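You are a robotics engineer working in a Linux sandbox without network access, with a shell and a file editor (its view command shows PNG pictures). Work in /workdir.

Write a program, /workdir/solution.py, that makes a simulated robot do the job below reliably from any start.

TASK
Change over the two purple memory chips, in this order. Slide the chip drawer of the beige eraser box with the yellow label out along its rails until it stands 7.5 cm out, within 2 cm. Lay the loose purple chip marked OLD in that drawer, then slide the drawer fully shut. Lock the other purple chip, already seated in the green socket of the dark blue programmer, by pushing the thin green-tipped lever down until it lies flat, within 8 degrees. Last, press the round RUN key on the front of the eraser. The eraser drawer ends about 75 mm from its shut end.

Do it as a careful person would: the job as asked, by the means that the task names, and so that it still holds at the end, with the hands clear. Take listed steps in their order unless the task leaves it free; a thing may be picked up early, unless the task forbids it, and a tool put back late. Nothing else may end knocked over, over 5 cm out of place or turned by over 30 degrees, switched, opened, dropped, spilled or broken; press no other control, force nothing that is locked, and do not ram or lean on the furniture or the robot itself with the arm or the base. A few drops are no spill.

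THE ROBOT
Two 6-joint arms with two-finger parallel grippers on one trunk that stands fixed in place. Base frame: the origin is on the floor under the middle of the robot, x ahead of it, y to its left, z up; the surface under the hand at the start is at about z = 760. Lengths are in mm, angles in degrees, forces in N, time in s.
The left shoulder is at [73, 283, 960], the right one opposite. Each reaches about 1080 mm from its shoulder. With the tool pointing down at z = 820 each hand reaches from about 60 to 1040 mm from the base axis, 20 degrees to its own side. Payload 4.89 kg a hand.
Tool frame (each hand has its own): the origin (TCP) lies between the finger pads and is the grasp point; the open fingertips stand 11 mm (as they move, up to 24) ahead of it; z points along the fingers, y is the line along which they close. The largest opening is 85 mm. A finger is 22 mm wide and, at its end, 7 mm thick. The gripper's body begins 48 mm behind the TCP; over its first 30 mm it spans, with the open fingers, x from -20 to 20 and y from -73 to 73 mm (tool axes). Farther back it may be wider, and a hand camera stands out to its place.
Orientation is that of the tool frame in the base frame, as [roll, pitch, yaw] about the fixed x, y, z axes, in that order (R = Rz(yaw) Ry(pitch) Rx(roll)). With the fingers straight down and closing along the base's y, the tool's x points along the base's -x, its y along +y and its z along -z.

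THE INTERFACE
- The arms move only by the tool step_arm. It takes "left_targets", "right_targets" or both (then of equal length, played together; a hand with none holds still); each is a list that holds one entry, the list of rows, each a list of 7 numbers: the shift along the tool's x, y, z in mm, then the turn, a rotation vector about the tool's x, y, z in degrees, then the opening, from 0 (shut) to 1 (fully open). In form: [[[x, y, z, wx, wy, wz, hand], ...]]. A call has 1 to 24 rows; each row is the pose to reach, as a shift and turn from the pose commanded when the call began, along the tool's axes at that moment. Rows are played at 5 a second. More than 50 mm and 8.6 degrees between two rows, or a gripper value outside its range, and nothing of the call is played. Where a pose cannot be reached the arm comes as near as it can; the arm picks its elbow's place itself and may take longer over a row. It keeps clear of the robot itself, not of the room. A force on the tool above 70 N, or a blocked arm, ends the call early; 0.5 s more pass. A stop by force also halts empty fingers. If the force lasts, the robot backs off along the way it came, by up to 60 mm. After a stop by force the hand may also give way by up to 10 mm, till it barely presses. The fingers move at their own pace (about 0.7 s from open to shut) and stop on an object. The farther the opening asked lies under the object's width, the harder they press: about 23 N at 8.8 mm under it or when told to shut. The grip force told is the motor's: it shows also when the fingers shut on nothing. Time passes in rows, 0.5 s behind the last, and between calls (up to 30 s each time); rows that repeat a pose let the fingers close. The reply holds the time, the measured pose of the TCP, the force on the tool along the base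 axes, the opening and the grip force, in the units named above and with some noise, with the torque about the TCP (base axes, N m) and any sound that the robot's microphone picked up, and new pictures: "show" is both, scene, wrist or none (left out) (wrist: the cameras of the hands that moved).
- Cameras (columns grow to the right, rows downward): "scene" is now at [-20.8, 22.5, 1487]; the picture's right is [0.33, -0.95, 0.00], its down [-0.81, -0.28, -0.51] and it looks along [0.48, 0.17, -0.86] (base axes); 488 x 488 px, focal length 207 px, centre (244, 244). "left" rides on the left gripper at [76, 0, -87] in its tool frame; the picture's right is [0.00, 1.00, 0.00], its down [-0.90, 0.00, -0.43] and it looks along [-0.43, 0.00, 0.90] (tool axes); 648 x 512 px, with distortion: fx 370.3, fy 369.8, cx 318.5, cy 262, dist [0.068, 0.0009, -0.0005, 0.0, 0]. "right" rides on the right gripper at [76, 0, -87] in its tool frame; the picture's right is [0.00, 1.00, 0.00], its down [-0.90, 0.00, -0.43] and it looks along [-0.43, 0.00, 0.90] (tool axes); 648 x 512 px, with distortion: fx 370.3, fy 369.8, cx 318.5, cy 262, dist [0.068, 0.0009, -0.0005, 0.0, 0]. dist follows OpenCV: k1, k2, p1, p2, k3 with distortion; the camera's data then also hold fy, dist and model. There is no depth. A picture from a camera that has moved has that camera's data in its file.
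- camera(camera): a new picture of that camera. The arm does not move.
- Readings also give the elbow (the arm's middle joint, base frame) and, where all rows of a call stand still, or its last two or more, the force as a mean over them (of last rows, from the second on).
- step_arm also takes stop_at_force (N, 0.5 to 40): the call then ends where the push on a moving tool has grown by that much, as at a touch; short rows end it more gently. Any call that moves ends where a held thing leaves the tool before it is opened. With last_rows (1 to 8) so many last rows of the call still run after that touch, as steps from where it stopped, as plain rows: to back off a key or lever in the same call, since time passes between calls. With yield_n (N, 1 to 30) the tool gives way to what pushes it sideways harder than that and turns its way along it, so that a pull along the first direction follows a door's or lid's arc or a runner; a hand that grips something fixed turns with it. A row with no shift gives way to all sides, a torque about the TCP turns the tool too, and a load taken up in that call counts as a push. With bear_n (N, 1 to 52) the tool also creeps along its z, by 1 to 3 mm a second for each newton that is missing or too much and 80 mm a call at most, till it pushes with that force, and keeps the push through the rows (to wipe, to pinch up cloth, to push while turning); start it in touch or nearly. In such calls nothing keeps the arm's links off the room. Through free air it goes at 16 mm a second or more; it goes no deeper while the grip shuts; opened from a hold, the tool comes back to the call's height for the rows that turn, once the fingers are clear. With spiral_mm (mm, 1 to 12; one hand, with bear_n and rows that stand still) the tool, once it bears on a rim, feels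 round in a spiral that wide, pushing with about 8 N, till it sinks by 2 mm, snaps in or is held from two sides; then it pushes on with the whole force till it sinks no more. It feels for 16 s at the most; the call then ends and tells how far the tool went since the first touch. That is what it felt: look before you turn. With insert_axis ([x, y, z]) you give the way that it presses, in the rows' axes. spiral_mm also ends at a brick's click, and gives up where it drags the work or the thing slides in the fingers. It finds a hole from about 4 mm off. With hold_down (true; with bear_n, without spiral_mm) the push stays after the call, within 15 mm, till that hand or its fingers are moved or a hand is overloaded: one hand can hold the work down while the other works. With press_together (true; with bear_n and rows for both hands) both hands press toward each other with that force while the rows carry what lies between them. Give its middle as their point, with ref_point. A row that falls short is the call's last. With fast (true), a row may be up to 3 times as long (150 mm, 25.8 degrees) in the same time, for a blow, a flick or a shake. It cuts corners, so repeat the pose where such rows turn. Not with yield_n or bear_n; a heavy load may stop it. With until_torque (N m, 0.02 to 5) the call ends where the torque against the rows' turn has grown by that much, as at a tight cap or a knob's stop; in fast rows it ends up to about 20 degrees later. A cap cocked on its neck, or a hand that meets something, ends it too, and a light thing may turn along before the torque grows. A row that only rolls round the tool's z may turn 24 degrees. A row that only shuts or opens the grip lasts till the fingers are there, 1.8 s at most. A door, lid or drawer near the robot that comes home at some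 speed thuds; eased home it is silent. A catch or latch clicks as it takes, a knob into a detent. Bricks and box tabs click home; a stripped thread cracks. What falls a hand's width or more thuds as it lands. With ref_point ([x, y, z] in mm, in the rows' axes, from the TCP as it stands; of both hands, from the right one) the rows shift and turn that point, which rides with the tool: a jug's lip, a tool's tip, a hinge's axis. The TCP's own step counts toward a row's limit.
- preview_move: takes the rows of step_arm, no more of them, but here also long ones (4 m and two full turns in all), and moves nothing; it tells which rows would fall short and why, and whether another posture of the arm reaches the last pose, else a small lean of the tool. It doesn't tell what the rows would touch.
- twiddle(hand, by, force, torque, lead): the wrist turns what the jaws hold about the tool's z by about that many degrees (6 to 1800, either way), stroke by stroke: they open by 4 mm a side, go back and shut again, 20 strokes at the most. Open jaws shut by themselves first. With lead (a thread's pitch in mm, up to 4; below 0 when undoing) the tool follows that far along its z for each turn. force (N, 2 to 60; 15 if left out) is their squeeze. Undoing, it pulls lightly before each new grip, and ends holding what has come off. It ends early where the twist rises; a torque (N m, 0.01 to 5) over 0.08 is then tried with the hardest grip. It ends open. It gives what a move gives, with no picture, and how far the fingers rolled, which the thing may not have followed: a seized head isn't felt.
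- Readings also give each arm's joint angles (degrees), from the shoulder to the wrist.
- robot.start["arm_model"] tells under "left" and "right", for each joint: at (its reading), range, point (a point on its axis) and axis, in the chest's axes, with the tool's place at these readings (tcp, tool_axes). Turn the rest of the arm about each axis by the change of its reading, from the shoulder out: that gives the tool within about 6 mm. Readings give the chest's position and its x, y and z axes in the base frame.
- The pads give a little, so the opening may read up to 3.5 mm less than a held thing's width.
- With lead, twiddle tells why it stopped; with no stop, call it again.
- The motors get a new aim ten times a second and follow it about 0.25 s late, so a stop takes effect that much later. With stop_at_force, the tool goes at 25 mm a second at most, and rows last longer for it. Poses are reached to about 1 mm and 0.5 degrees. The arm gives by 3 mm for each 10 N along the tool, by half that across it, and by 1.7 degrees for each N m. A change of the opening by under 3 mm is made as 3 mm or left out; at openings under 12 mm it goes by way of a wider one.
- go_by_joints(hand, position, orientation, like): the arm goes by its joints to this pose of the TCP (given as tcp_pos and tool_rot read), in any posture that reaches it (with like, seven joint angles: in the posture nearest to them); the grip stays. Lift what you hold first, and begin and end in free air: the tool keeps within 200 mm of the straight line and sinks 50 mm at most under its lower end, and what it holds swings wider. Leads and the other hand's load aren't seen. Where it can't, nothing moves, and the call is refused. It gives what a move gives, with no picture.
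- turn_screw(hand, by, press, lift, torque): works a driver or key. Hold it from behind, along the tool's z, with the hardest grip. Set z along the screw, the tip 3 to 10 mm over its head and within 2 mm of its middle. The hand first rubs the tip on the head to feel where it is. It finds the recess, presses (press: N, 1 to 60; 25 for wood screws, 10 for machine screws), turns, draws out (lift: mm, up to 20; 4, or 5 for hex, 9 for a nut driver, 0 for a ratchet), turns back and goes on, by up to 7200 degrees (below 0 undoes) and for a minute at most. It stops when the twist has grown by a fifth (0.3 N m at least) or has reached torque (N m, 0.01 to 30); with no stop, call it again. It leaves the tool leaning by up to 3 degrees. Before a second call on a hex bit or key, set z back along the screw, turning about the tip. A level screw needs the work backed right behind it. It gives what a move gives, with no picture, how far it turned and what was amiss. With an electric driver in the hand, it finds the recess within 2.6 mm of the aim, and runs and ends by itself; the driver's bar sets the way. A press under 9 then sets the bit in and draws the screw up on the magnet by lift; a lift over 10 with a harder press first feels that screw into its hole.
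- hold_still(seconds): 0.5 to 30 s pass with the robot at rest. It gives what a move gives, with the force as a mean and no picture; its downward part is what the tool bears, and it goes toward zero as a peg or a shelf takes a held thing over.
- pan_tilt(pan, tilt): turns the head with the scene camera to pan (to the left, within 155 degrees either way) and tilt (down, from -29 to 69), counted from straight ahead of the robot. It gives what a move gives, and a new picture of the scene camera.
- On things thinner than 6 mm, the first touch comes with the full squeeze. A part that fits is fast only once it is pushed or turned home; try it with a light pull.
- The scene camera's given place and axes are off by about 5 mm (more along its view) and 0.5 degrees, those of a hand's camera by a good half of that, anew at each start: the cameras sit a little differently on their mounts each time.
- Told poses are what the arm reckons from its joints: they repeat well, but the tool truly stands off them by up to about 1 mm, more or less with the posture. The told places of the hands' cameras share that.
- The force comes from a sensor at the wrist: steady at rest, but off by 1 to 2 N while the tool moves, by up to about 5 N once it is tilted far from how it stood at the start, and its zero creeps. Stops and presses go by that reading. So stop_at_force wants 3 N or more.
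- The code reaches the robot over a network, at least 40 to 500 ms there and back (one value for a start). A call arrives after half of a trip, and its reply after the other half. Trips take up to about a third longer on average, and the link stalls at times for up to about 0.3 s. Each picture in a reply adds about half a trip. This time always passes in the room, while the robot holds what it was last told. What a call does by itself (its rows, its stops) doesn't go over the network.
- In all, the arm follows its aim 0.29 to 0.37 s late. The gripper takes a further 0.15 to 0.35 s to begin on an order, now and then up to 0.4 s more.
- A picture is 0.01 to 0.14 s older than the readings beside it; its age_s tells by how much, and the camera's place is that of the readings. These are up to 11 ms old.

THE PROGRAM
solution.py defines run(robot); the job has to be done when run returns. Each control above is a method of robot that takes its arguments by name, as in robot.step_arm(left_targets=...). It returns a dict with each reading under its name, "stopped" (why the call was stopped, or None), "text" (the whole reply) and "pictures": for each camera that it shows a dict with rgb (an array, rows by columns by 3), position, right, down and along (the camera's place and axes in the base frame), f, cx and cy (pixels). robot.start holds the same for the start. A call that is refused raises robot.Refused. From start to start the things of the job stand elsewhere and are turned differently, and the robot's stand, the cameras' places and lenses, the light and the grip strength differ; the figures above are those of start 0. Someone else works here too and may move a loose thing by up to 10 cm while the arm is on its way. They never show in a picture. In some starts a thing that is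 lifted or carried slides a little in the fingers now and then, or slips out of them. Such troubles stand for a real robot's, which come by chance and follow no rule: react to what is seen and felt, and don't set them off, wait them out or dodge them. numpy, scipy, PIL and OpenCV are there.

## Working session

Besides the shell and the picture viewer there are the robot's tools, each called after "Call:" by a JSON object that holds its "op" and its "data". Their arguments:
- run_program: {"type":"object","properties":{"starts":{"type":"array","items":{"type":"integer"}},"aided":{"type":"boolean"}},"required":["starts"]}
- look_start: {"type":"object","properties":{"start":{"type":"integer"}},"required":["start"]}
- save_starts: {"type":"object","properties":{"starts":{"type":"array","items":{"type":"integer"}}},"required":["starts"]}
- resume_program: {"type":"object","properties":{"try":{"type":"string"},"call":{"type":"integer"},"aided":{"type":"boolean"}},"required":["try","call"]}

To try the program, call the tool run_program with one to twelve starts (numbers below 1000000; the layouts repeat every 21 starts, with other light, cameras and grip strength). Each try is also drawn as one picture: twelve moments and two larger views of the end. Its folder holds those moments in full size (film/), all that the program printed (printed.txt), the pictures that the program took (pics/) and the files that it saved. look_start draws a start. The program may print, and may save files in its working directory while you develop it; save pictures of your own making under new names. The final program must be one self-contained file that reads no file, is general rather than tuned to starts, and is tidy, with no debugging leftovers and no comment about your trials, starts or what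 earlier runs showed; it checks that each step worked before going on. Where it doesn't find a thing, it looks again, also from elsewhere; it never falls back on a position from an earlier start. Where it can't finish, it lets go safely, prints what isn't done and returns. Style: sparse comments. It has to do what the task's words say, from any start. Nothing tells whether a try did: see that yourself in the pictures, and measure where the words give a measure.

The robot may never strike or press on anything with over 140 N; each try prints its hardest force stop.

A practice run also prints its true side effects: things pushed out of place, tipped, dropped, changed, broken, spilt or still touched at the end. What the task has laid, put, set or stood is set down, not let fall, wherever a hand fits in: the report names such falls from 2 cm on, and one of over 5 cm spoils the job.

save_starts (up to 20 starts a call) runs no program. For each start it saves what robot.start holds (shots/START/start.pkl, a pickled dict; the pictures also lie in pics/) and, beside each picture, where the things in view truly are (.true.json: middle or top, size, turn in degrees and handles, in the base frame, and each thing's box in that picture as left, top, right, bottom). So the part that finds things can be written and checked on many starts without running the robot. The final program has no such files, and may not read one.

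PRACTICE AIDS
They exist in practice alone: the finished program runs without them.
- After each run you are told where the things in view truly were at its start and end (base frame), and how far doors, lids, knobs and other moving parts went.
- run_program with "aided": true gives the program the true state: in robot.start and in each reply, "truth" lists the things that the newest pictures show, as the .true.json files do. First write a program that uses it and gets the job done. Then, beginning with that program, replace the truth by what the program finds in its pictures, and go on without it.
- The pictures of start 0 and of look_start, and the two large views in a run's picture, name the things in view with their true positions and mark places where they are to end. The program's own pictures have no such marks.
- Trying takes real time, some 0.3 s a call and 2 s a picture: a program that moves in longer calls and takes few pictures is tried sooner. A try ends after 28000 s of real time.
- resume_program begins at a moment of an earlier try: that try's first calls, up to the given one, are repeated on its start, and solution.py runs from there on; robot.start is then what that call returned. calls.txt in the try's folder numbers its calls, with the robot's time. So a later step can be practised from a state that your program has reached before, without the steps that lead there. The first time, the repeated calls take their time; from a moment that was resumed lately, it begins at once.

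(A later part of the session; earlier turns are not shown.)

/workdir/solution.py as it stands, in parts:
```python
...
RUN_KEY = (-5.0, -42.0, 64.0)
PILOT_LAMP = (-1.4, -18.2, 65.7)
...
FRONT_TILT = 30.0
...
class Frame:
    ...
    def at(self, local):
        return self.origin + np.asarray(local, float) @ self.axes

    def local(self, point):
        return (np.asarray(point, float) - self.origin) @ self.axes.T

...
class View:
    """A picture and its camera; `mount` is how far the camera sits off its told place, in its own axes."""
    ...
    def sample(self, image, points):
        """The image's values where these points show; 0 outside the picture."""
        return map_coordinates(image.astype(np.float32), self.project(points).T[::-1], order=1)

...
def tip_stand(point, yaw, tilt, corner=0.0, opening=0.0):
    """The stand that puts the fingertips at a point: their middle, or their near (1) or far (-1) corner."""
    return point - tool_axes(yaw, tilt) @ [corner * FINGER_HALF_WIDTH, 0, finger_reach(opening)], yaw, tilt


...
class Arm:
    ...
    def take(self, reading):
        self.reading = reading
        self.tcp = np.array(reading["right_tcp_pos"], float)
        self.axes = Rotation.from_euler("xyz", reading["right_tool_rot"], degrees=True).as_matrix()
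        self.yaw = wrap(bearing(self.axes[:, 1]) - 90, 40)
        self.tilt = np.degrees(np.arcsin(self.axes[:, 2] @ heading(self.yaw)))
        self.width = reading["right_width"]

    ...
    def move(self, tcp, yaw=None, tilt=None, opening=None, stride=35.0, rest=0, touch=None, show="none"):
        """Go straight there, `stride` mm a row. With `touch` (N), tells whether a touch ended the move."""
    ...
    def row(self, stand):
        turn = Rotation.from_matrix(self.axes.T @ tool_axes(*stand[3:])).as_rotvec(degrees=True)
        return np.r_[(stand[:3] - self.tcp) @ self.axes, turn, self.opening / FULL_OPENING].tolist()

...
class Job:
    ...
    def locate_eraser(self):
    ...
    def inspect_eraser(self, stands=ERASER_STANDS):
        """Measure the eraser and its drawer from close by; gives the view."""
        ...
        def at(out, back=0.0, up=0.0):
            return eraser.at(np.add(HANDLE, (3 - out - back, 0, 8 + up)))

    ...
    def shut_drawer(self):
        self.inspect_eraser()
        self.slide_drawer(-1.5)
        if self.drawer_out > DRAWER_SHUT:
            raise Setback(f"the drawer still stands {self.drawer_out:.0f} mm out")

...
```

Call:
{"op": "run_program", "data": {"starts": [91,96,0,8,20,26], "aided": true}}

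```text
start 91: the program ran to its end; ended at 170 s after 103 calls; force stops 0; side effects: none; picture: runs/015_start91/film.png
truly, at the start (base frame, mm): eraser drawer middle [885.0, 80.0, 773.0], slid to 30.0 (shut 0.0, open 85.0); used memory chip middle [552.0, -156.0, 763.0], turned -30.0 degrees; eraser tray top [870.0, 80.0, 769.0], turned -90.0 degrees; socket lever middle [655.0, 28.0, 809.0], turned to 50.0 degrees (shut 0.0, open 88.0); lamp arm middle [653.0, 129.0, 1172.0], turned to 50.0 degrees (shut 0.0, open 50.0); green wire reel middle [600.0, 528.0, 1046.0], turned -90.0 degrees; desk lamp switch middle [569.0, 168.0, 795.0], slid to -0.0 (shut 0.0, open 2.0); yellow wire reel middle [620.0, 604.0, 1046.0], turned -90.0 degrees; static memory chip middle [697.0, -210.0, 768.0], turned -94.0 degrees; timer chip middle [698.0, -248.0, 768.0], turned -85.0 degrees; chip tray middle [698.0, -190.0, 766.0], turned -90.0 degrees; write key middle [673.0, -38.0, 789.0], slid to -0.0 (shut 0.0, open 2.0); steel tweezers middle [718.0, -314.0, 764.0], turned -6.0 degrees; tweezer leg middle [710.0, -309.0, 763.0], turned to 0.0 degrees (shut 0.0, open 4.0); blank check key middle [705.0, -38.0, 789.0], slid to -0.0 (shut 0.0, open 2.0); memory test key middle [777.0, -217.0, 790.0], slid to -0.0 (shut 0.0, open 2.0)
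truly, at the end (base frame, mm): eraser drawer middle [915.0, 80.0, 773.0], slid to 0.1 (shut 0.0, open 85.0); used memory chip middle [552.0, -156.0, 763.0], turned -30.0 degrees; eraser tray top [900.0, 80.0, 769.0], turned -90.0 degrees; socket lever middle [655.0, 28.0, 809.0], turned to 50.0 degrees (shut 0.0, open 88.0); blank memory chip middle [695.0, 12.0, 799.0], turned -90.0 degrees; programmer cable middle [798.0, -52.0, 766.0]; chip programmer middle [695.0, -10.0, 779.0], turned -90.0 degrees; blank check key middle [705.0, -38.0, 789.0], slid to -0.0 (shut 0.0, open 2.0); chip eraser middle [940.0, 80.0, 803.0], turned -90.0 degrees; write key middle [673.0, -38.0, 789.0], slid to -0.0 (shut 0.0, open 2.0); terminal power key middle [777.0, -125.0, 790.0], slid to -0.0 (shut 0.0, open 2.0); serial terminal middle [844.0, -194.0, 835.0], turned -90.0 degrees; lamp arm middle [653.0, 129.0, 1172.0], turned to 50.0 degrees (shut 0.0, open 50.0); chip tray middle [698.0, -190.0, 766.0], turned -90.0 degrees; desk lamp switch middle [569.0, 168.0, 795.0], slid to -0.0 (shut 0.0, open 2.0); desk lamp cord middle [895.0, 254.0, 706.0]
truly, parts that move: eraser drawer slides from 0 (shut) to 85 (open) mm: 30 at the start, -0 to 30 on the way, 0.1 at the end; socket lever turns from 0 (shut) to 88 (open) degrees: 50 at the start, 50 to 50 on the way, 50 at the end; lamp arm turns from 0 (shut) to 50 (open) degrees: 50 at the start, 50 to 50 on the way, 50 at the end; desk lamp switch slides from 0 (shut) to 2 (open) mm: -0 at the start, -0 to -0 on the way, -0 at the end; write key slides from 0 (shut) to 2 (open) mm: -0 at the start, -0 to -0 on the way, -0 at the end; tweezer leg turns from 0 (shut) to 4 (open) degrees: 0 at the start, 0 to 0 on the way,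 0 at the end; blank check key slides from 0 (shut) to 2 (open) mm: -0 at the start, -0 to -0 on the way, -0 at the end; memory test key slides from 0 (shut) to 2 (open) mm: -0 at the start, -0 to -0 on the way, -0 at the end
B ok1.8/0 MISS2.5/-0 MISS1.6/0 MISS1.7/1 ok1.6/0 ok1.8/0 ok1.5/0 ok1.5/0
C ok1.7/0 ok2.5/-2 ok2.7/-2 MISS2.5/-1 ok2.3/-2 ok1.3/0 ok1.7/-0 MISS2.5/-1
D ok2.2/-1 ok2.5/-1 ok2.4/0 ok2.4/0 ok2.4/-2 ok2.4/-1 ok1.9/-0 ok2.0/0

start 96: the program ran to its end; ended at 171 s after 101 calls; force stops 0; side effects: none; picture: runs/015_start96/film.png
truly, at the start (base frame, mm): eraser drawer middle [885.0, -20.0, 773.0], slid to 30.0 (shut 0.0, open 85.0); used memory chip middle [590.0, -193.0, 763.0], turned -72.0 degrees; eraser tray top [870.0, -20.0, 769.0], turned -90.0 degrees; socket lever middle [655.0, -72.0, 809.0], turned to 50.0 degrees (shut 0.0, open 88.0); eraser start key middle [859.0, -62.0, 824.0], slid to -0.0 (shut 0.0, open 2.0); lamp arm middle [653.0, 29.0, 1172.0], turned to 50.0 degrees (shut 0.0, open 50.0); black wire reel middle [620.0, 352.0, 1046.0], turned -90.0 degrees; desk lamp switch middle [569.0, 68.0, 795.0], slid to -0.0 (shut 0.0, open 2.0); write key middle [673.0, -138.0, 789.0], slid to -0.0 (shut 0.0, open 2.0); static memory chip middle [697.0, -310.0, 768.0], turned -94.0 degrees; chip tray middle [698.0, -290.0, 766.0], turned -90.0 degrees; timer chip middle [698.0, -348.0, 768.0], turned -85.0 degrees; blank check key middle [705.0, -138.0, 789.0], slid to -0.0 (shut 0.0, open 2.0); green wire reel middle [600.0, 428.0, 1046.0], turned -90.0 degrees; blank memory chip middle [695.0, -88.0, 799.0], turned -90.0 degrees; enter key middle [777.0, -271.0, 790.0], slid to -0.0 (shut 0.0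, open 2.0)
truly, at the end (base frame, mm): eraser drawer middle [917.0, -20.0, 773.0], slid to 0.2 (shut 0.0, open 85.0); used memory chip middle [590.0, -193.0, 763.0], turned -72.0 degrees; eraser tray top [902.0, -20.0, 769.0], turned -90.0 degrees; eraser start key middle [861.0, -62.0, 824.0], slid to -0.0 (shut 0.0, open 2.0); programmer cable middle [798.0, -152.0, 766.0]; chip programmer middle [695.0, -110.0, 779.0], turned -90.0 degrees; blank check key middle [705.0, -138.0, 789.0], slid to -0.0 (shut 0.0, open 2.0); chip eraser middle [942.0, -20.0, 803.0], turned -90.0 degrees; write key middle [673.0, -138.0, 789.0], slid to -0.0 (shut 0.0, open 2.0); terminal power key middle [777.0, -225.0, 790.0], slid to -0.0 (shut 0.0, open 2.0); enter key middle [777.0, -271.0, 790.0], slid to -0.0 (shut 0.0, open 2.0); lamp arm middle [653.0, 29.0, 1172.0], turned to 50.0 degrees (shut 0.0, open 50.0); serial terminal middle [844.0, -294.0, 835.0], turned -90.0 degrees; memory test key middle [777.0, -317.0, 790.0], slid to -0.0 (shut 0.0, open 2.0); chip tray middle [698.0, -290.0, 766.0], turned -90.0 degrees; desk lamp switch middle [569.0, 68.0, 795.0], slid to -0.0 (shut 0.0, open 2.0)
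truly, parts that move: eraser drawer slides from 0 (shut) to 85 (open) mm: 30 at the start, -0 to 30 on the way, 0.2 at the end; socket lever turns from 0 (shut) to 88 (open) degrees: 50 at the start, 50 to 50 on the way, 50 at the end; eraser start key slides from 0 (shut) to 2 (open) mm: -0 at the start, -0 to 1.5 on the way, -0 at the end; lamp arm turns from 0 (shut) to 50 (open) degrees: 50 at the start, 50 to 50 on the way, 50 at the end; desk lamp switch slides from 0 (shut) to 2 (open) mm: -0 at the start, -0 to -0 on the way, -0 at the end; write key slides from 0 (shut) to 2 (open) mm: -0 at the start, -0 to -0 on the way, -0 at the end; blank check key slides from 0 (shut) to 2 (open) mm: -0 at the start, -0 to -0 on the way, -0 at the end; enter key slides from 0 (shut) to 2 (open) mm: -0 at the start, -0 to -0 on the way, -0 at the end
B ok1.3/-2 ok1.3/-2 ok2.8/-3 ok3.0/-2 ok1.3/-2 ok1.2/-3 ok1.2/-3 MISS1.6/-3
C MISS0.7/-2 ok1.1/-3 MISS3.0/-2 ok2.3/-2 ok1.5/-3 MISS1.0/-2 ok1.4/-3 ok2.4/-6
D ok1.6/-4 MISS2.9/-3 ok2.5/-2 ok3.5/-3 ok2.2/-5 ok2.1/-5 ok2.3/-5 MISS2.5/-4

start 0: the program ran to its end; ended at 159 s after 94 calls; force stops 0; side effects: none; picture: runs/015_start0/film.png
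truly, at the start (base frame, mm): eraser drawer middle [835.0, 130.0, 773.0], slid to 30.0 (shut 0.0, open 85.0); used memory chip middle [360.0, -76.0, 763.0], turned -66.0 degrees; eraser tray top [820.0, 130.0, 769.0], turned -90.0 degrees; socket lever middle [605.0, 78.0, 809.0], turned to 50.0 degrees (shut 0.0, open 88.0); lamp arm middle [603.0, 179.0, 1172.0], turned to 50.0 degrees (shut 0.0, open 50.0); green wire reel middle [550.0, 578.0, 1046.0], turned -90.0 degrees; static memory chip middle [647.0, -160.0, 768.0], turned -94.0 degrees; chip tray middle [648.0, -140.0, 766.0], turned -90.0 degrees; timer chip middle [648.0, -198.0, 768.0], turned -85.0 degrees; desk lamp switch middle [519.0, 218.0, 795.0], slid to -0.0 (shut 0.0, open 2.0); write key middle [623.0, 12.0, 789.0], slid to -0.0 (shut 0.0, open 2.0); enter key middle [727.0, -121.0, 790.0], slid to -0.0 (shut 0.0, open 2.0); memory test key middle [727.0, -167.0, 790.0], slid to -0.0 (shut 0.0, open 2.0); blank check key middle [655.0, 12.0, 789.0], slid to -0.0 (shut 0.0, open 2.0); terminal power key middle [727.0, -75.0, 790.0], slid to -0.0 (shut 0.0, open 2.0); serial terminal middle [794.0, -144.0, 835.0], turned -90.0 degrees
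truly, at the end (base frame, mm): eraser drawer middle [866.0, 130.0, 773.0], slid to 0.0 (shut 0.0, open 85.0); used memory chip middle [360.0, -76.0, 763.0], turned -66.0 degrees; eraser tray top [851.0, 130.0, 769.0], turned -90.0 degrees; socket lever middle [605.0, 78.0, 809.0], turned to 50.0 degrees (shut 0.0, open 88.0); blank memory chip middle [645.0, 62.0, 799.0], turned -90.0 degrees; programmer cable middle [748.0, -2.0, 766.0]; blank check key middle [655.0, 12.0, 789.0], slid to -0.0 (shut 0.0, open 2.0); chip programmer middle [645.0, 40.0, 779.0], turned -90.0 degrees; chip eraser middle [891.0, 130.0, 803.0], turned -90.0 degrees; write key middle [623.0, 12.0, 789.0], slid to -0.0 (shut 0.0, open 2.0); terminal power key middle [727.0, -75.0, 790.0], slid to -0.0 (shut 0.0, open 2.0); enter key middle [727.0, -121.0, 790.0], slid to -0.0 (shut 0.0, open 2.0); lamp arm middle [603.0, 179.0, 1172.0], turned to 50.0 degrees (shut 0.0, open 50.0); serial terminal middle [794.0, -144.0, 835.0], turned -90.0 degrees; chip tray middle [648.0, -140.0, 766.0], turned -90.0 degrees; desk lamp switch middle [519.0, 218.0, 795.0], slid to -0.0 (shut 0.0, open 2.0)
truly, parts that move: eraser drawer slides from 0 (shut) to 85 (open) mm: 30 at the start, -0 to 30 on the way, 0 at the end; socket lever turns from 0 (shut) to 88 (open) degrees: 50 at the start, 50 to 50 on the way, 50 at the end; lamp arm turns from 0 (shut) to 50 (open) degrees: 50 at the start, 50 to 50 on the way, 50 at the end; desk lamp switch slides from 0 (shut) to 2 (open) mm: -0 at the start, -0 to -0 on the way, -0 at the end; write key slides from 0 (shut) to 2 (open) mm: -0 at the start, -0 to -0 on the way, -0 at the end; enter key slides from 0 (shut) to 2 (open) mm: -0 at the start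, -0 to -0 on the way, -0 at the end; memory test key slides from 0 (shut) to 2 (open) mm: -0 at the start, -0 to -0 on the way, -0 at the end; blank check key slides from 0 (shut) to 2 (open) mm: -0 at the start, -0 to -0 on the way, -0 at the end
B ok0.9/-2 ok1.1/-2 ok1.3/-2 ok1.4/-2 ok2.1/-2 ok1.3/-2 ok1.1/-1 ok1.5/-2
C ok1.0/-2 ok1.2/-2 ok1.3/-2 ok1.3/-2 ok1.8/-2 ok1.7/-2 ok1.1/-2 ok1.4/-2
D ok2.0/-4 ok2.3/-4 ok2.1/-4 ok2.2/-4 ok2.1/-4 ok2.1/-4 MISS2.2/-3 ok2.1/-3

start 8: the program ran to its end; ended at 181 s after 107 calls; force stops 0; side effects: none; picture: runs/015_start8/film.png
truly, at the start (base frame, mm): eraser drawer middle [935.0, 30.0, 773.0], slid to 30.0 (shut 0.0, open 85.0); used memory chip middle [561.0, -189.0, 763.0], turned -140.0 degrees; eraser tray top [920.0, 30.0, 769.0], turned -90.0 degrees; socket lever middle [705.0, -22.0, 809.0], turned to 50.0 degrees (shut 0.0, open 88.0); eraser start key middle [909.0, -12.0, 824.0], slid to -0.0 (shut 0.0, open 2.0); black wire reel middle [670.0, 402.0, 1046.0], turned -90.0 degrees; green wire reel middle [650.0, 478.0, 1046.0], turned -90.0 degrees; lamp arm middle [703.0, 79.0, 1172.0], turned to 50.0 degrees (shut 0.0, open 50.0); desk lamp switch middle [619.0, 118.0, 795.0], slid to -0.0 (shut 0.0, open 2.0); yellow wire reel middle [670.0, 554.0, 1046.0], turned -90.0 degrees; timer chip middle [748.0, -298.0, 768.0], turned -85.0 degrees; static memory chip middle [747.0, -260.0, 768.0], turned -94.0 degrees; steel tweezers middle [768.0, -364.0, 764.0], turned -6.0 degrees; chip tray middle [748.0, -240.0, 766.0], turned -90.0 degrees; tweezer leg middle [760.0, -359.0, 763.0], turned to 0.0 degrees (shut 0.0, open 4.0); red wire reel middle [650.0, 630.0, 1046.0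], turned -90.0 degrees
truly, at the end (base frame, mm): eraser drawer middle [966.0, 30.0, 773.0], slid to 0.0 (shut 0.0, open 85.0); used memory chip middle [561.0, -189.0, 763.0], turned -140.0 degrees; eraser tray top [950.0, 30.0, 769.0], turned -90.0 degrees; socket lever middle [705.0, -22.0, 809.0], turned to 50.0 degrees (shut 0.0, open 88.0); blank memory chip middle [745.0, -38.0, 799.0], turned -90.0 degrees; programmer cable middle [848.0, -102.0, 766.0]; chip programmer middle [745.0, -60.0, 779.0], turned -90.0 degrees; blank check key middle [755.0, -88.0, 789.0], slid to -0.0 (shut 0.0, open 2.0); chip eraser middle [990.0, 30.0, 803.0], turned -90.0 degrees; write key middle [723.0, -88.0, 789.0], slid to -0.0 (shut 0.0, open 2.0); black wire reel middle [670.0, 402.0, 1046.0], turned -90.0 degrees; green wire reel middle [650.0, 478.0, 1046.0], turned -90.0 degrees; serial terminal middle [894.0, -244.0, 835.0], turned -90.0 degrees; chip tray middle [748.0, -240.0, 766.0], turned -90.0 degrees; desk lamp switch middle [619.0, 118.0, 795.0], slid to -0.0 (shut 0.0, open 2.0); desk lamp cord middle [945.0, 204.0, 706.0]
truly, parts that move: eraser drawer slides from 0 (shut) to 85 (open) mm: 30 at the start, -0 to 30 on the way, 0 at the end; socket lever turns from 0 (shut) to 88 (open) degrees: 50 at the start, 50 to 50 on the way, 50 at the end; eraser start key slides from 0 (shut) to 2 (open) mm: -0 at the start, -0 to -0 on the way, -0 at the end; lamp arm turns from 0 (shut) to 50 (open) degrees: 50 at the start, 50 to 50 on the way, 50 at the end; desk lamp switch slides from 0 (shut) to 2 (open) mm: -0 at the start, -0 to -0 on the way, -0 at the end; tweezer leg turns from 0 (shut) to 4 (open) degrees: 0 at the start, 0 to 0 on the way,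 0 at the end; capture key slides from 0 (shut) to 2 (open) mm: -0 at the start, -0 to -0 on the way, -0 at the end; write key slides from 0 (shut) to 2 (open) mm: -0 at the start, -0 to -0 on the way, -0 at the end
B ok1.2/-3 ok1.7/-2 ok1.1/-2 ok2.4/-2 ok1.9/-2 ok2.3/-2 ok2.5/-2 ok2.0/-2
C ok1.8/-2 ok1.7/-2 ok2.4/-4 MISS2.7/-4 ok2.0/-2 ok2.7/-2 MISS2.7/-2 ok2.8/-3
D MISS2.4/-3 ok2.1/-3 MISS2.5/-3 ok2.3/-2 ok2.5/-2 ok2.3/-2 ok2.6/-2 ok2.5/-3

start 20: the program ran to its end; ended at 214 s after 108 calls; force stops 0; side effects: none; picture: runs/015_start20/film.png
truly, at the start (base frame, mm): eraser drawer middle [835.0, 130.0, 773.0], slid to 30.0 (shut 0.0, open 85.0); used memory chip middle [579.0, -87.0, 763.0], turned 103.0 degrees; eraser tray top [820.0, 130.0, 769.0], turned -90.0 degrees; socket lever middle [605.0, 78.0, 809.0], turned to 50.0 degrees (shut 0.0, open 88.0); eraser start key middle [809.0, 88.0, 824.0], slid to -0.0 (shut 0.0, open 2.0); lamp arm middle [603.0, 179.0, 1172.0], turned to 50.0 degrees (shut 0.0, open 50.0); desk lamp switch middle [519.0, 218.0, 795.0], slid to -0.0 (shut 0.0, open 2.0); write key middle [623.0, 12.0, 789.0], slid to -0.0 (shut 0.0, open 2.0); blank check key middle [655.0, 12.0, 789.0], slid to -0.0 (shut 0.0, open 2.0); blank memory chip middle [645.0, 62.0, 799.0], turned -90.0 degrees; static memory chip middle [647.0, -160.0, 768.0], turned -94.0 degrees; chip tray middle [648.0, -140.0, 766.0], turned -90.0 degrees; terminal power key middle [727.0, -75.0, 790.0], slid to -0.0 (shut 0.0, open 2.0); enter key middle [727.0, -121.0, 790.0], slid to -0.0 (shut 0.0, open 2.0); chip programmer middle [645.0, 40.0, 779.0], turned -90.0 degrees; timer chip middle [648.0, -198.0, 768.0], turned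 -85.0 degrees
truly, at the end (base frame, mm): eraser drawer middle [866.0, 130.0, 773.0], slid to 0.0 (shut 0.0, open 85.0); used memory chip middle [579.0, -87.0, 763.0], turned 103.0 degrees; eraser tray top [851.0, 130.0, 769.0], turned -90.0 degrees; socket lever middle [605.0, 78.0, 809.0], turned to 50.0 degrees (shut 0.0, open 88.0); eraser start key middle [810.0, 88.0, 824.0], slid to -0.0 (shut 0.0, open 2.0); blank memory chip middle [645.0, 62.0, 799.0], turned -90.0 degrees; programmer cable middle [748.0, -2.0, 766.0]; chip programmer middle [645.0, 40.0, 779.0], turned -90.0 degrees; chip eraser middle [891.0, 130.0, 803.0], turned -90.0 degrees; lamp arm middle [603.0, 179.0, 1172.0], turned to 50.0 degrees (shut 0.0, open 50.0); enter key middle [727.0, -121.0, 790.0], slid to -0.0 (shut 0.0, open 2.0); serial terminal middle [794.0, -144.0, 835.0], turned -90.0 degrees; memory test key middle [727.0, -167.0, 790.0], slid to -0.0 (shut 0.0, open 2.0); chip tray middle [648.0, -140.0, 766.0], turned -90.0 degrees; desk lamp switch middle [519.0, 218.0, 795.0], slid to -0.0 (shut 0.0, open 2.0); desk lamp cord middle [845.0, 304.0, 706.0]
truly, parts that move: eraser drawer slides from 0 (shut) to 85 (open) mm: 30 at the start, -0 to 30 on the way, 0 at the end; socket lever turns from 0 (shut) to 88 (open) degrees: 50 at the start, 50 to 50 on the way, 50 at the end; eraser start key slides from 0 (shut) to 2 (open) mm: -0 at the start, -0 to 1.5 on the way, -0 at the end; lamp arm turns from 0 (shut) to 50 (open) degrees: 50 at the start, 50 to 50 on the way, 50 at the end; desk lamp switch slides from 0 (shut) to 2 (open) mm: -0 at the start, -0 to -0 on the way, -0 at the end; write key slides from 0 (shut) to 2 (open) mm: -0 at the start, -0 to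 -0 on the way, -0 at the end; blank check key slides from 0 (shut) to 2 (open) mm: -0 at the start, -0 to -0 on the way, -0 at the end; terminal power key slides from 0 (shut) to 2 (open) mm: -0 at the start, -0 to -0 on the way, -0 at the end
B MISS2.0/0 ok1.8/-1 ok2.5/-1 MISS2.2/-0 ok1.9/-0 ok2.1/-0 ok1.7/-0 MISS1.3/-0
C MISS2.5/-2 ok2.4/-2 ok2.6/-2 ok2.6/-1 ok2.5/-3 ok1.5/-0 ok2.6/-1 ok2.9/-2
D ok2.3/-1 ok2.7/-3 ok2.4/0 ok2.9/-1 ok2.4/-2 MISS2.5/-2 ok2.6/-3 ok2.8/-1

start 26: the program ran to its end; ended at 176 s after 99 calls; force stops 0; side effects: none; picture: runs/015_start26/film.png
truly, at the start (base frame, mm): eraser drawer middle [935.0, -20.0, 773.0], slid to 30.0 (shut 0.0, open 85.0); used memory chip middle [606.0, -271.0, 763.0], turned 149.0 degrees; eraser tray top [920.0, -20.0, 769.0], turned -90.0 degrees; socket lever middle [705.0, -72.0, 809.0], turned to 50.0 degrees (shut 0.0, open 88.0); black wire reel middle [670.0, 352.0, 1046.0], turned -90.0 degrees; green wire reel middle [650.0, 428.0, 1046.0], turned -90.0 degrees; lamp arm middle [703.0, 29.0, 1172.0], turned to 50.0 degrees (shut 0.0, open 50.0); desk lamp switch middle [619.0, 68.0, 795.0], slid to -0.0 (shut 0.0, open 2.0); yellow wire reel middle [670.0, 504.0, 1046.0], turned -90.0 degrees; timer chip middle [748.0, -348.0, 768.0], turned -85.0 degrees; static memory chip middle [747.0, -310.0, 768.0], turned -94.0 degrees; chip tray middle [748.0, -290.0, 766.0], turned -90.0 degrees; steel tweezers middle [768.0, -414.0, 764.0], turned -6.0 degrees; tweezer leg middle [760.0, -409.0, 763.0], turned to 0.0 degrees (shut 0.0, open 4.0); capture key middle [827.0, -363.0, 790.0], slid to -0.0 (shut 0.0, open 2.0); memory test key middle [827.0, -317.0, 790.0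], slid to -0.0 (shut 0.0, open 2.0)
truly, at the end (base frame, mm): eraser drawer middle [967.0, -20.0, 773.0], slid to 0.0 (shut 0.0, open 85.0); eraser tray top [951.0, -20.0, 769.0], turned -90.0 degrees; socket lever middle [705.0, -72.0, 809.0], turned to 50.0 degrees (shut 0.0, open 88.0); blank memory chip middle [745.0, -88.0, 799.0], turned -90.0 degrees; programmer cable middle [848.0, -152.0, 766.0]; blank check key middle [755.0, -138.0, 789.0], slid to -0.0 (shut 0.0, open 2.0); chip programmer middle [745.0, -110.0, 779.0], turned -90.0 degrees; chip eraser middle [991.0, -20.0, 803.0], turned -90.0 degrees; write key middle [723.0, -138.0, 789.0], slid to -0.0 (shut 0.0, open 2.0); terminal power key middle [827.0, -225.0, 790.0], slid to -0.0 (shut 0.0, open 2.0); black wire reel middle [670.0, 352.0, 1046.0], turned -90.0 degrees; serial terminal middle [894.0, -294.0, 835.0], turned -90.0 degrees; chip tray middle [748.0, -290.0, 766.0], turned -90.0 degrees; green wire reel middle [650.0, 428.0, 1046.0], turned -90.0 degrees; lamp arm middle [703.0, 29.0, 1172.0], turned to 50.0 degrees (shut 0.0, open 50.0); desk lamp switch middle [619.0, 68.0, 795.0], slid to -0.0 (shut 0.0, open 2.0)
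truly, parts that move: eraser drawer slides from 0 (shut) to 85 (open) mm: 30 at the start, -0 to 30 on the way, 0 at the end; socket lever turns from 0 (shut) to 88 (open) degrees: 50 at the start, 50 to 50 on the way, 50 at the end; lamp arm turns from 0 (shut) to 50 (open) degrees: 50 at the start, 50 to 50 on the way, 50 at the end; desk lamp switch slides from 0 (shut) to 2 (open) mm: -0 at the start, -0 to -0 on the way, -0 at the end; tweezer leg turns from 0 (shut) to 4 (open) degrees: 0 at the start, 0 to 0 on the way, 0 at the end; capture key slides from 0 (shut) to 2 (open) mm: -0 at the start, -0 to -0 on the way, -0 at the end; memory test key slides from 0 (shut) to 2 (open) mm: -0 at the start, -0 to -0 on the way, -0 at the end; eraser start key slides from 0 (shut) to 2 (open) mm: -0 at the start, -0 to -0 on the way, -0 at the end
B ok0.9/-2 ok1.9/-2 ok1.8/-3 ok2.0/-2 ok1.3/-2 ok1.4/-3 ok1.8/-2 ok1.9/-2
C ok1.5/-2 ok1.3/-2 MISS1.1/-2 ok1.7/-2 ok0.8/-2 ok2.0/-2 ok2.5/-5 ok2.6/-4
D ok2.0/-5 ok2.2/-4 ok2.2/-4 ok2.2/-3 ok2.5/-5 ok2.5/-5 ok2.4/-3 ok2.5/-3
```

```bash
cd /workdir; cp sol_v009.py solution.py
```

```text
(no output)
```

```bash
cd /workdir; cp sol_v009.py solution.py; cat >> solution.py <<'EOF'


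def run(robot):
    job = Job(robot); arm = job.arm
    job.locate_eraser(); job.shut_drawer()
    log = {}
    def call(depths, **o):
        arm.take(robot.step_arm(right_targets=[[arm.row(np.r_[on_key(d)[0], job.eraser.yaw, FRONT_TILT]) for d in depths]], **o))
        return str(arm.reading.get("heard", ""))
    def on_key(depth, up=0.0):
        return tip_stand(job.eraser.at(np.add(RUN_KEY, (depth, 0, up))), job.eraser.yaw, FRONT_TILT, corner=-1)
    def lamp():
        v = View(arm.reading["pictures"]["right"], np.median(arm.mounts, 0))
        return v.sample(v.b, job.eraser.at([PILOT_LAMP]))[0] > 170
    for rnd in range(5):
        job.inspect_eraser()
        arm.move(*on_key(-35, 25), opening=0, rest=4)
        arm.move(*on_key(-3), stride=5, rest=2, touch=6, show="wrist")
        was = lamp()
        for k in range(10):
            style = "EFGHI"[(k + rnd) % 5]
            try:
                if style == "E":
                    h = call([-3] * 6, bear_n=3, insert_axis=(job.eraser.axes[0] @ arm.axes).tolist())
                if style == "F":
                    h = call([-1, 1, 3, 5, 0, -3], stop_at_force=3, last_rows=2)
                if style == "G":
                    h = call([3.0])
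                if style == "H":
                    h = call([0, 3.6, 0, -3])
                if style == "I":
                    h = call([-1, 1, 3.2])
            except robot.Refused as e:
                log.setdefault(style, [str(e)]); continue
            d = job.eraser.local(arm.tcp - on_key(0)[0] + job.eraser.origin)[0]; f = arm.reading["right_wrist_force"][0]
            st = "s" if arm.reading["stopped"] else ""
            arm.move(*on_key(-3), stride=12, rest=1, show="wrist")
            now = lamp()
            log.setdefault(style, []).append(("-" if not h and now == was else "ok" if now != was else "MISS") + st + ("+" + arm.heard if arm.heard else "") + (f"{d:.1f}/{f:.0f}" if style in "EGI" else ""))
            was = now
        arm.move(*on_key(-35), stride=10)
    for s in log: print(s, " ".join(log[s]))
EOF
cp solution.py sol_keytest3.py
```

```text
(no output)
```

Call:
{"op": "run_program", "data": {"starts": [91,96,8,20], "aided": true}}

```text
start 91: the program ran to its end; ended at 215 s after 131 calls; force stops 0; side effects: none; picture: runs/016_start91/film.png
truly, at the start (base frame, mm): eraser drawer middle [885.0, 80.0, 773.0], slid to 30.0 (shut 0.0, open 85.0); used memory chip middle [552.0, -156.0, 763.0], turned -30.0 degrees; eraser tray top [870.0, 80.0, 769.0], turned -90.0 degrees; socket lever middle [655.0, 28.0, 809.0], turned to 50.0 degrees (shut 0.0, open 88.0); lamp arm middle [653.0, 129.0, 1172.0], turned to 50.0 degrees (shut 0.0, open 50.0); green wire reel middle [600.0, 528.0, 1046.0], turned -90.0 degrees; desk lamp switch middle [569.0, 168.0, 795.0], slid to -0.0 (shut 0.0, open 2.0); yellow wire reel middle [620.0, 604.0, 1046.0], turned -90.0 degrees; static memory chip middle [697.0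, -210.0, 768.0], turned -94.0 degrees; timer chip middle [698.0, -248.0, 768.0], turned -85.0 degrees; chip tray middle [698.0, -190.0, 766.0], turned -90.0 degrees; write key middle [673.0, -38.0, 789.0], slid to -0.0 (shut 0.0, open 2.0); steel tweezers middle [718.0, -314.0, 764.0], turned -6.0 degrees; tweezer leg middle [710.0, -309.0, 763.0], turned to 0.0 degrees (shut 0.0, open 4.0); blank check key middle [705.0, -38.0, 789.0], slid to -0.0 (shut 0.0, open 2.0); memory test key middle [777.0, -217.0, 790.0], slid to -0.0 (shut 0.0, open 2.0)
truly, at the end (base frame, mm): eraser drawer middle [919.0, 80.0, 773.0], slid to 0.1 (shut 0.0, open 85.0); used memory chip middle [552.0, -156.0, 763.0], turned -30.0 degrees; eraser tray top [904.0, 79.0, 769.0], turned -89.0 degrees; socket lever middle [655.0, 28.0, 809.0], turned to 50.0 degrees (shut 0.0, open 88.0); programmer cable middle [798.0, -52.0, 766.0]; blank memory chip middle [695.0, 12.0, 799.0], turned -90.0 degrees; blank check key middle [705.0, -38.0, 789.0], slid to -0.0 (shut 0.0, open 2.0); chip programmer middle [695.0, -10.0, 779.0], turned -90.0 degrees; chip eraser middle [944.0, 80.0, 803.0], turned -89.0 degrees; write key middle [673.0, -38.0, 789.0], slid to -0.0 (shut 0.0, open 2.0); terminal power key middle [777.0, -125.0, 790.0], slid to -0.0 (shut 0.0, open 2.0); serial terminal middle [844.0, -194.0, 835.0], turned -90.0 degrees; lamp arm middle [653.0, 129.0, 1172.0], turned to 50.0 degrees (shut 0.0, open 50.0); chip tray middle [698.0, -190.0, 766.0], turned -90.0 degrees; desk lamp cord middle [895.0, 254.0, 706.0]; desk lamp switch middle [569.0, 168.0, 795.0], slid to -0.0 (shut 0.0, open 2.0)
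truly, parts that move: eraser drawer slides from 0 (shut) to 85 (open) mm: 30 at the start, -0 to 30 on the way, 0.1 at the end; socket lever turns from 0 (shut) to 88 (open) degrees: 50 at the start, 50 to 50 on the way, 50 at the end; lamp arm turns from 0 (shut) to 50 (open) degrees: 50 at the start, 50 to 50 on the way, 50 at the end; desk lamp switch slides from 0 (shut) to 2 (open) mm: -0 at the start, -0 to -0 on the way, -0 at the end; write key slides from 0 (shut) to 2 (open) mm: -0 at the start, -0 to -0 on the way, -0 at the end; tweezer leg turns from 0 (shut) to 4 (open) degrees: 0 at the start, 0 to 0 on the way, 0 at the end; blank check key slides from 0 (shut) to 2 (open) mm: -0 at the start, -0 to -0 on the way, -0 at the end; memory test key slides from 0 (shut) to 2 (open) mm: -0 at the start, -0 to -0 on the way, -0 at the end
E ok2.1/-1 ok2.5/-2 ok3.4/-4 ok3.9/-1 ok2.3/-2 ok2.5/-2 ok2.5/-4 ok2.8/-5 ok2.7/-4 MISS2.9/-3
F ok oks ok MISSs oks ok ok MISSs ok oks
G MISS2.3/-1 ok2.5/-1 ok2.5/-0 -2.2/1 ok2.0/-2 ok1.6/0 ok2.6/-2 ok2.6/-1 MISS2.8/-0 MISS2.5/-0
H ok ok ok - ok ok ok ok ok ok
I ok2.2/-0 ok2.2/-0 ok2.7/-1 ok2.6/0 ok2.2/-4 ok2.3/-2 ok2.3/-3 MISS2.5/-1 ok2.1/-4 ok2.9/-0

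start 96: the program ran to its end; ended at 221 s after 131 calls; force stops 0; side effects: none; picture: runs/016_start96/film.png
truly, at the start (base frame, mm): eraser drawer middle [885.0, -20.0, 773.0], slid to 30.0 (shut 0.0, open 85.0); used memory chip middle [590.0, -193.0, 763.0], turned -72.0 degrees; eraser tray top [870.0, -20.0, 769.0], turned -90.0 degrees; socket lever middle [655.0, -72.0, 809.0], turned to 50.0 degrees (shut 0.0, open 88.0); eraser start key middle [859.0, -62.0, 824.0], slid to -0.0 (shut 0.0, open 2.0); lamp arm middle [653.0, 29.0, 1172.0], turned to 50.0 degrees (shut 0.0, open 50.0); black wire reel middle [620.0, 352.0, 1046.0], turned -90.0 degrees; desk lamp switch middle [569.0, 68.0, 795.0], slid to -0.0 (shut 0.0, open 2.0); write key middle [673.0, -138.0, 789.0], slid to -0.0 (shut 0.0, open 2.0); static memory chip middle [697.0, -310.0, 768.0], turned -94.0 degrees; chip tray middle [698.0, -290.0, 766.0], turned -90.0 degrees; timer chip middle [698.0, -348.0, 768.0], turned -85.0 degrees; blank check key middle [705.0, -138.0, 789.0], slid to -0.0 (shut 0.0, open 2.0); green wire reel middle [600.0, 428.0, 1046.0], turned -90.0 degrees; blank memory chip middle [695.0, -88.0, 799.0], turned -90.0 degrees; enter key middle [777.0, -271.0, 790.0], slid to -0.0 (shut 0.0, open 2.0)
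truly, at the end (base frame, mm): eraser drawer middle [922.0, -20.0, 773.0], slid to 1.1 (shut 0.0, open 85.0); used memory chip middle [590.0, -193.0, 763.0], turned -72.0 degrees; eraser tray top [906.0, -20.0, 769.0], turned -89.0 degrees; eraser start key middle [867.0, -63.0, 824.0], slid to -0.0 (shut 0.0, open 2.0); programmer cable middle [798.0, -152.0, 766.0]; blank check key middle [705.0, -138.0, 789.0], slid to -0.0 (shut 0.0, open 2.0); chip programmer middle [695.0, -110.0, 779.0], turned -90.0 degrees; chip eraser middle [947.0, -19.0, 803.0], turned -89.0 degrees; write key middle [673.0, -138.0, 789.0], slid to -0.0 (shut 0.0, open 2.0); terminal power key middle [777.0, -225.0, 790.0], slid to -0.0 (shut 0.0, open 2.0); enter key middle [777.0, -271.0, 790.0], slid to -0.0 (shut 0.0, open 2.0); lamp arm middle [653.0, 29.0, 1172.0], turned to 50.0 degrees (shut 0.0, open 50.0); serial terminal middle [844.0, -294.0, 835.0], turned -90.0 degrees; memory test key middle [777.0, -317.0, 790.0], slid to -0.0 (shut 0.0, open 2.0); chip tray middle [698.0, -290.0, 766.0], turned -90.0 degrees; desk lamp cord middle [895.0, 154.0, 706.0]
truly, parts that move: eraser drawer slides from 0 (shut) to 85 (open) mm: 30 at the start, -0 to 30 on the way, 1.1 at the end; socket lever turns from 0 (shut) to 88 (open) degrees: 50 at the start, 50 to 50 on the way, 50 at the end; eraser start key slides from 0 (shut) to 2 (open) mm: -0 at the start, -0 to 1.5 on the way, -0 at the end; lamp arm turns from 0 (shut) to 50 (open) degrees: 50 at the start, 50 to 50 on the way, 50 at the end; desk lamp switch slides from 0 (shut) to 2 (open) mm: -0 at the start, -0 to -0 on the way, -0 at the end; write key slides from 0 (shut) to 2 (open) mm: -0 at the start, -0 to -0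 on the way, -0 at the end; blank check key slides from 0 (shut) to 2 (open) mm: -0 at the start, -0 to -0 on the way, -0 at the end; enter key slides from 0 (shut) to 2 (open) mm: -0 at the start, -0 to -0 on the way, -0 at the end
E --1.4/-2 -0.3/-1 --0.8/-1 --1.1/-2 --0.9/-1 --1.8/-1 --1.7/-1 --1.3/-2 --0.3/-1 --1.8/-1
F MISS oks ok ok MISS ok MISSs ok oks MISS
G ok2.1/-2 ok2.1/-2 ok2.4/-3 -2.3/-2 MISS2.5/-4 ok2.4/-3 ok2.8/-3 ok3.2/-3 ok2.1/-2 -2.1/-2
H ok - ok ok ok - MISS ok ok MISS
I MISS3.0/-4 ok3.3/-3 ok2.6/-3 ok2.8/-2 MISS2.4/-5 ok3.1/-5 MISS3.3/-3 MISS2.4/-3 MISS2.3/-4 -2.6/-2

start 8: the program ran to its end; ended at 226 s after 131 calls; force stops 0; side effects: none; picture: runs/016_start8/film.png
truly, at the start (base frame, mm): eraser drawer middle [935.0, 30.0, 773.0], slid to 30.0 (shut 0.0, open 85.0); used memory chip middle [561.0, -189.0, 763.0], turned -140.0 degrees; eraser tray top [920.0, 30.0, 769.0], turned -90.0 degrees; socket lever middle [705.0, -22.0, 809.0], turned to 50.0 degrees (shut 0.0, open 88.0); eraser start key middle [909.0, -12.0, 824.0], slid to -0.0 (shut 0.0, open 2.0); black wire reel middle [670.0, 402.0, 1046.0], turned -90.0 degrees; green wire reel middle [650.0, 478.0, 1046.0], turned -90.0 degrees; lamp arm middle [703.0, 79.0, 1172.0], turned to 50.0 degrees (shut 0.0, open 50.0); desk lamp switch middle [619.0, 118.0, 795.0], slid to -0.0 (shut 0.0, open 2.0); yellow wire reel middle [670.0, 554.0, 1046.0], turned -90.0 degrees; timer chip middle [748.0, -298.0, 768.0], turned -85.0 degrees; static memory chip middle [747.0, -260.0, 768.0], turned -94.0 degrees; steel tweezers middle [768.0, -364.0, 764.0], turned -6.0 degrees; chip tray middle [748.0, -240.0, 766.0], turned -90.0 degrees; tweezer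 leg middle [760.0, -359.0, 763.0], turned to 0.0 degrees (shut 0.0, open 4.0); red wire reel middle [650.0, 630.0, 1046.0], turned -90.0 degrees
truly, at the end (base frame, mm): eraser drawer middle [968.0, 30.0, 773.0], slid to 0.1 (shut 0.0, open 85.0); used memory chip middle [561.0, -189.0, 763.0], turned -140.0 degrees; eraser tray top [953.0, 30.0, 769.0], turned -89.0 degrees; socket lever middle [705.0, -22.0, 809.0], turned to 50.0 degrees (shut 0.0, open 88.0); programmer cable middle [848.0, -102.0, 766.0]; blank memory chip middle [745.0, -38.0, 799.0], turned -90.0 degrees; blank check key middle [755.0, -88.0, 789.0], slid to -0.0 (shut 0.0, open 2.0); chip programmer middle [745.0, -60.0, 779.0], turned -90.0 degrees; chip eraser middle [993.0, 30.0, 803.0], turned -89.0 degrees; write key middle [723.0, -88.0, 789.0], slid to -0.0 (shut 0.0, open 2.0); black wire reel middle [670.0, 402.0, 1046.0], turned -90.0 degrees; green wire reel middle [650.0, 478.0, 1046.0], turned -90.0 degrees; serial terminal middle [894.0, -244.0, 835.0], turned -90.0 degrees; chip tray middle [748.0, -240.0, 766.0], turned -90.0 degrees; desk lamp switch middle [619.0, 118.0, 795.0], slid to -0.0 (shut 0.0, open 2.0); desk lamp cord middle [945.0, 204.0, 706.0]
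truly, parts that move: eraser drawer slides from 0 (shut) to 85 (open) mm: 30 at the start, -0 to 30 on the way, 0.1 at the end; socket lever turns from 0 (shut) to 88 (open) degrees: 50 at the start, 50 to 50 on the way, 50 at the end; eraser start key slides from 0 (shut) to 2 (open) mm: -0 at the start, -0 to -0 on the way, -0 at the end; lamp arm turns from 0 (shut) to 50 (open) degrees: 50 at the start, 50 to 50 on the way, 50 at the end; desk lamp switch slides from 0 (shut) to 2 (open) mm: -0 at the start, -0 to -0 on the way, -0 at the end; tweezer leg turns from 0 (shut) to 4 (open) degrees: 0 at the start, 0 to 0 on the way, 0 at the end; capture key slides from 0 (shut) to 2 (open) mm: -0 at the start, -0 to -0 on the way, -0 at the end; write key slides from 0 (shut) to 2 (open) mm: -0 at the start, -0 to -0 on the way, -0 at the end
E --0.8/-0 --0.7/-1 --1.4/-1 --0.3/-1 --0.1/-1 --0.2/-0 -0.4/-1 --0.5/-2 --1.8/-1 --0.7/-1
F ok ok ok ok ok ok ok oks ok ok
G ok1.9/-2 ok2.0/-3 ok1.9/-2 ok2.8/-2 ok2.3/-3 ok2.2/-4 ok2.1/-2 MISS2.2/-2 ok2.7/-2 ok2.4/-3
H ok ok ok ok ok ok MISS ok - MISS
I ok2.2/-5 ok2.4/-4 ok2.5/-3 ok2.8/-4 ok2.3/-6 ok2.0/-2 ok2.4/-4 MISS2.7/-4 ok2.6/-2 ok2.5/-2

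start 20: the program ran to its end; ended at 266 s after 131 calls; force stops 0; side effects: none; picture: runs/016_start20/film.png
truly, at the start (base frame, mm): eraser drawer middle [835.0, 130.0, 773.0], slid to 30.0 (shut 0.0, open 85.0); used memory chip middle [579.0, -87.0, 763.0], turned 103.0 degrees; eraser tray top [820.0, 130.0, 769.0], turned -90.0 degrees; socket lever middle [605.0, 78.0, 809.0], turned to 50.0 degrees (shut 0.0, open 88.0); eraser start key middle [809.0, 88.0, 824.0], slid to -0.0 (shut 0.0, open 2.0); lamp arm middle [603.0, 179.0, 1172.0], turned to 50.0 degrees (shut 0.0, open 50.0); desk lamp switch middle [519.0, 218.0, 795.0], slid to -0.0 (shut 0.0, open 2.0); write key middle [623.0, 12.0, 789.0], slid to -0.0 (shut 0.0, open 2.0); blank check key middle [655.0, 12.0, 789.0], slid to -0.0 (shut 0.0, open 2.0); blank memory chip middle [645.0, 62.0, 799.0], turned -90.0 degrees; static memory chip middle [647.0, -160.0, 768.0], turned -94.0 degrees; chip tray middle [648.0, -140.0, 766.0], turned -90.0 degrees; terminal power key middle [727.0, -75.0, 790.0], slid to -0.0 (shut 0.0, open 2.0); enter key middle [727.0, -121.0, 790.0], slid to -0.0 (shut 0.0, open 2.0); chip programmer middle [645.0, 40.0, 779.0], turned -90.0 degrees; timer chip middle [648.0, -198.0, 768.0], turned -85.0 degrees
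truly, at the end (base frame, mm): eraser drawer middle [869.0, 130.0, 773.0], slid to 0.0 (shut 0.0, open 85.0); used memory chip middle [579.0, -87.0, 763.0], turned 103.0 degrees; eraser tray top [854.0, 130.0, 769.0], turned -89.0 degrees; socket lever middle [605.0, 78.0, 809.0], turned to 50.0 degrees (shut 0.0, open 88.0); eraser start key middle [813.0, 87.0, 824.0], slid to -0.0 (shut 0.0, open 2.0); programmer cable middle [748.0, -2.0, 766.0]; blank memory chip middle [645.0, 62.0, 799.0], turned -90.0 degrees; chip programmer middle [645.0, 40.0, 779.0], turned -90.0 degrees; chip eraser middle [894.0, 130.0, 803.0], turned -89.0 degrees; lamp arm middle [603.0, 179.0, 1172.0], turned to 50.0 degrees (shut 0.0, open 50.0); enter key middle [727.0, -121.0, 790.0], slid to -0.0 (shut 0.0, open 2.0); serial terminal middle [794.0, -144.0, 835.0], turned -90.0 degrees; memory test key middle [727.0, -167.0, 790.0], slid to -0.0 (shut 0.0, open 2.0); chip tray middle [648.0, -140.0, 766.0], turned -90.0 degrees; desk lamp cord middle [845.0, 304.0, 706.0]; desk lamp switch middle [519.0, 218.0, 795.0], slid to -0.0 (shut 0.0, open 2.0)
truly, parts that move: eraser drawer slides from 0 (shut) to 85 (open) mm: 30 at the start, -0 to 30 on the way, 0 at the end; socket lever turns from 0 (shut) to 88 (open) degrees: 50 at the start, 50 to 50 on the way, 50 at the end; eraser start key slides from 0 (shut) to 2 (open) mm: -0 at the start, -0 to 1.5 on the way, -0 at the end; lamp arm turns from 0 (shut) to 50 (open) degrees: 50 at the start, 50 to 50 on the way, 50 at the end; desk lamp switch slides from 0 (shut) to 2 (open) mm: -0 at the start, -0 to -0 on the way, -0 at the end; write key slides from 0 (shut) to 2 (open) mm: -0 at the start, -0 to -0 on the way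, -0 at the end; blank check key slides from 0 (shut) to 2 (open) mm: -0 at the start, -0 to -0 on the way, -0 at the end; terminal power key slides from 0 (shut) to 2 (open) mm: -0 at the start, -0 to -0 on the way, -0 at the end
E ok2.0/-2 ok2.4/-3 ok2.7/-2 ok3.0/-3 ok2.3/-4 ok2.8/-3 ok2.0/-3 ok2.2/-1 ok2.3/-2 ok3.0/-1
F ok ok ok ok ok ok ok ok ok MISSs
G ok2.3/-1 MISS2.0/-0 MISS2.4/-0 MISS2.9/-1 MISS2.1/-2 ok2.2/-1 ok2.1/-1 MISS2.3/-1 ok2.3/-1 ok2.6/-1
H ok ok ok ok ok ok ok ok ok MISS
I ok2.4/-2 MISS2.8/-2 ok2.5/-1 ok2.4/-0 ok2.3/-3 MISS2.4/-1 ok2.1/-3 ok2.2/-2 ok2.4/-3 ok2.8/-1
```

```bash
cd /workdir; cp sol_v009.py solution.py
```

```text
(no output)
```

```bash
cd /workdir; cp sol_v009.py solution.py; cat >> solution.py <<'EOF'


def run(robot):
    job = Job(robot); arm = job.arm
    job.locate_eraser(); job.shut_drawer()
    log = {}
    def call(depths, **o):
        arm.take(robot.step_arm(right_targets=[[arm.row(np.r_[on_key(d)[0], arm.yaw, arm.tilt]) for d in depths]], **o))
        return str(arm.reading.get("heard", ""))
    def on_key(depth, up=0.0):
        return tip_stand(job.eraser.at(np.add(RUN_KEY, (depth, 0, up))), job.eraser.yaw, tilt, corner=-1)
    def lamp():
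        v = View(arm.reading["pictures"]["right"], np.median(arm.mounts, 0))
        return v.sample(v.b, job.eraser.at([PILOT_LAMP]))[0] > 170
    for rnd in range(9):
        style = "EJL"[rnd % 3]
        tilt = 50 if style == "L" else 30
        job.inspect_eraser()
        arm.move(*on_key(-35, 25), opening=5 if style == "J" else 0, rest=4)
        arm.move(*on_key(-3), stride=5, rest=3, touch=6, show="wrist")
        was = lamp()
        for k in range(6):
            if style == "E":
                rest = -np.dot(arm.reading.get("right_mean force", arm.reading["right_wrist_force"]), job.eraser.axes[0])
                h = call([-3] * 10, bear_n=max(1, 3.0 + rest), insert_axis=(job.eraser.axes[0] @ arm.axes).tolist())
            else:
                arm.move(*on_key(3.5), stride=1, rest=1, touch=8); h = arm.heard
            d = job.eraser.local(arm.tcp - on_key(0)[0] + job.eraser.origin)[0]; f = arm.reading["right_wrist_force"][0]
            st = "s" if arm.reading["stopped"] else ""
            arm.move(*on_key(-3), stride=12, rest=3, show="wrist")
            now = lamp()
            log.setdefault(style, []).append(("-" if not h and now == was else "ok" if now != was else "MISS") + st + ("+" + arm.heard if arm.heard else "") + (f"{d:.1f}" if k == 0 or now == was else ""))
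            was = now
        arm.move(*on_key(-35), stride=10)
    for s in log: print(s, " ".join(log[s]))
EOF
cp solution.py sol_keytest4.py
```

```text
(no output)
```

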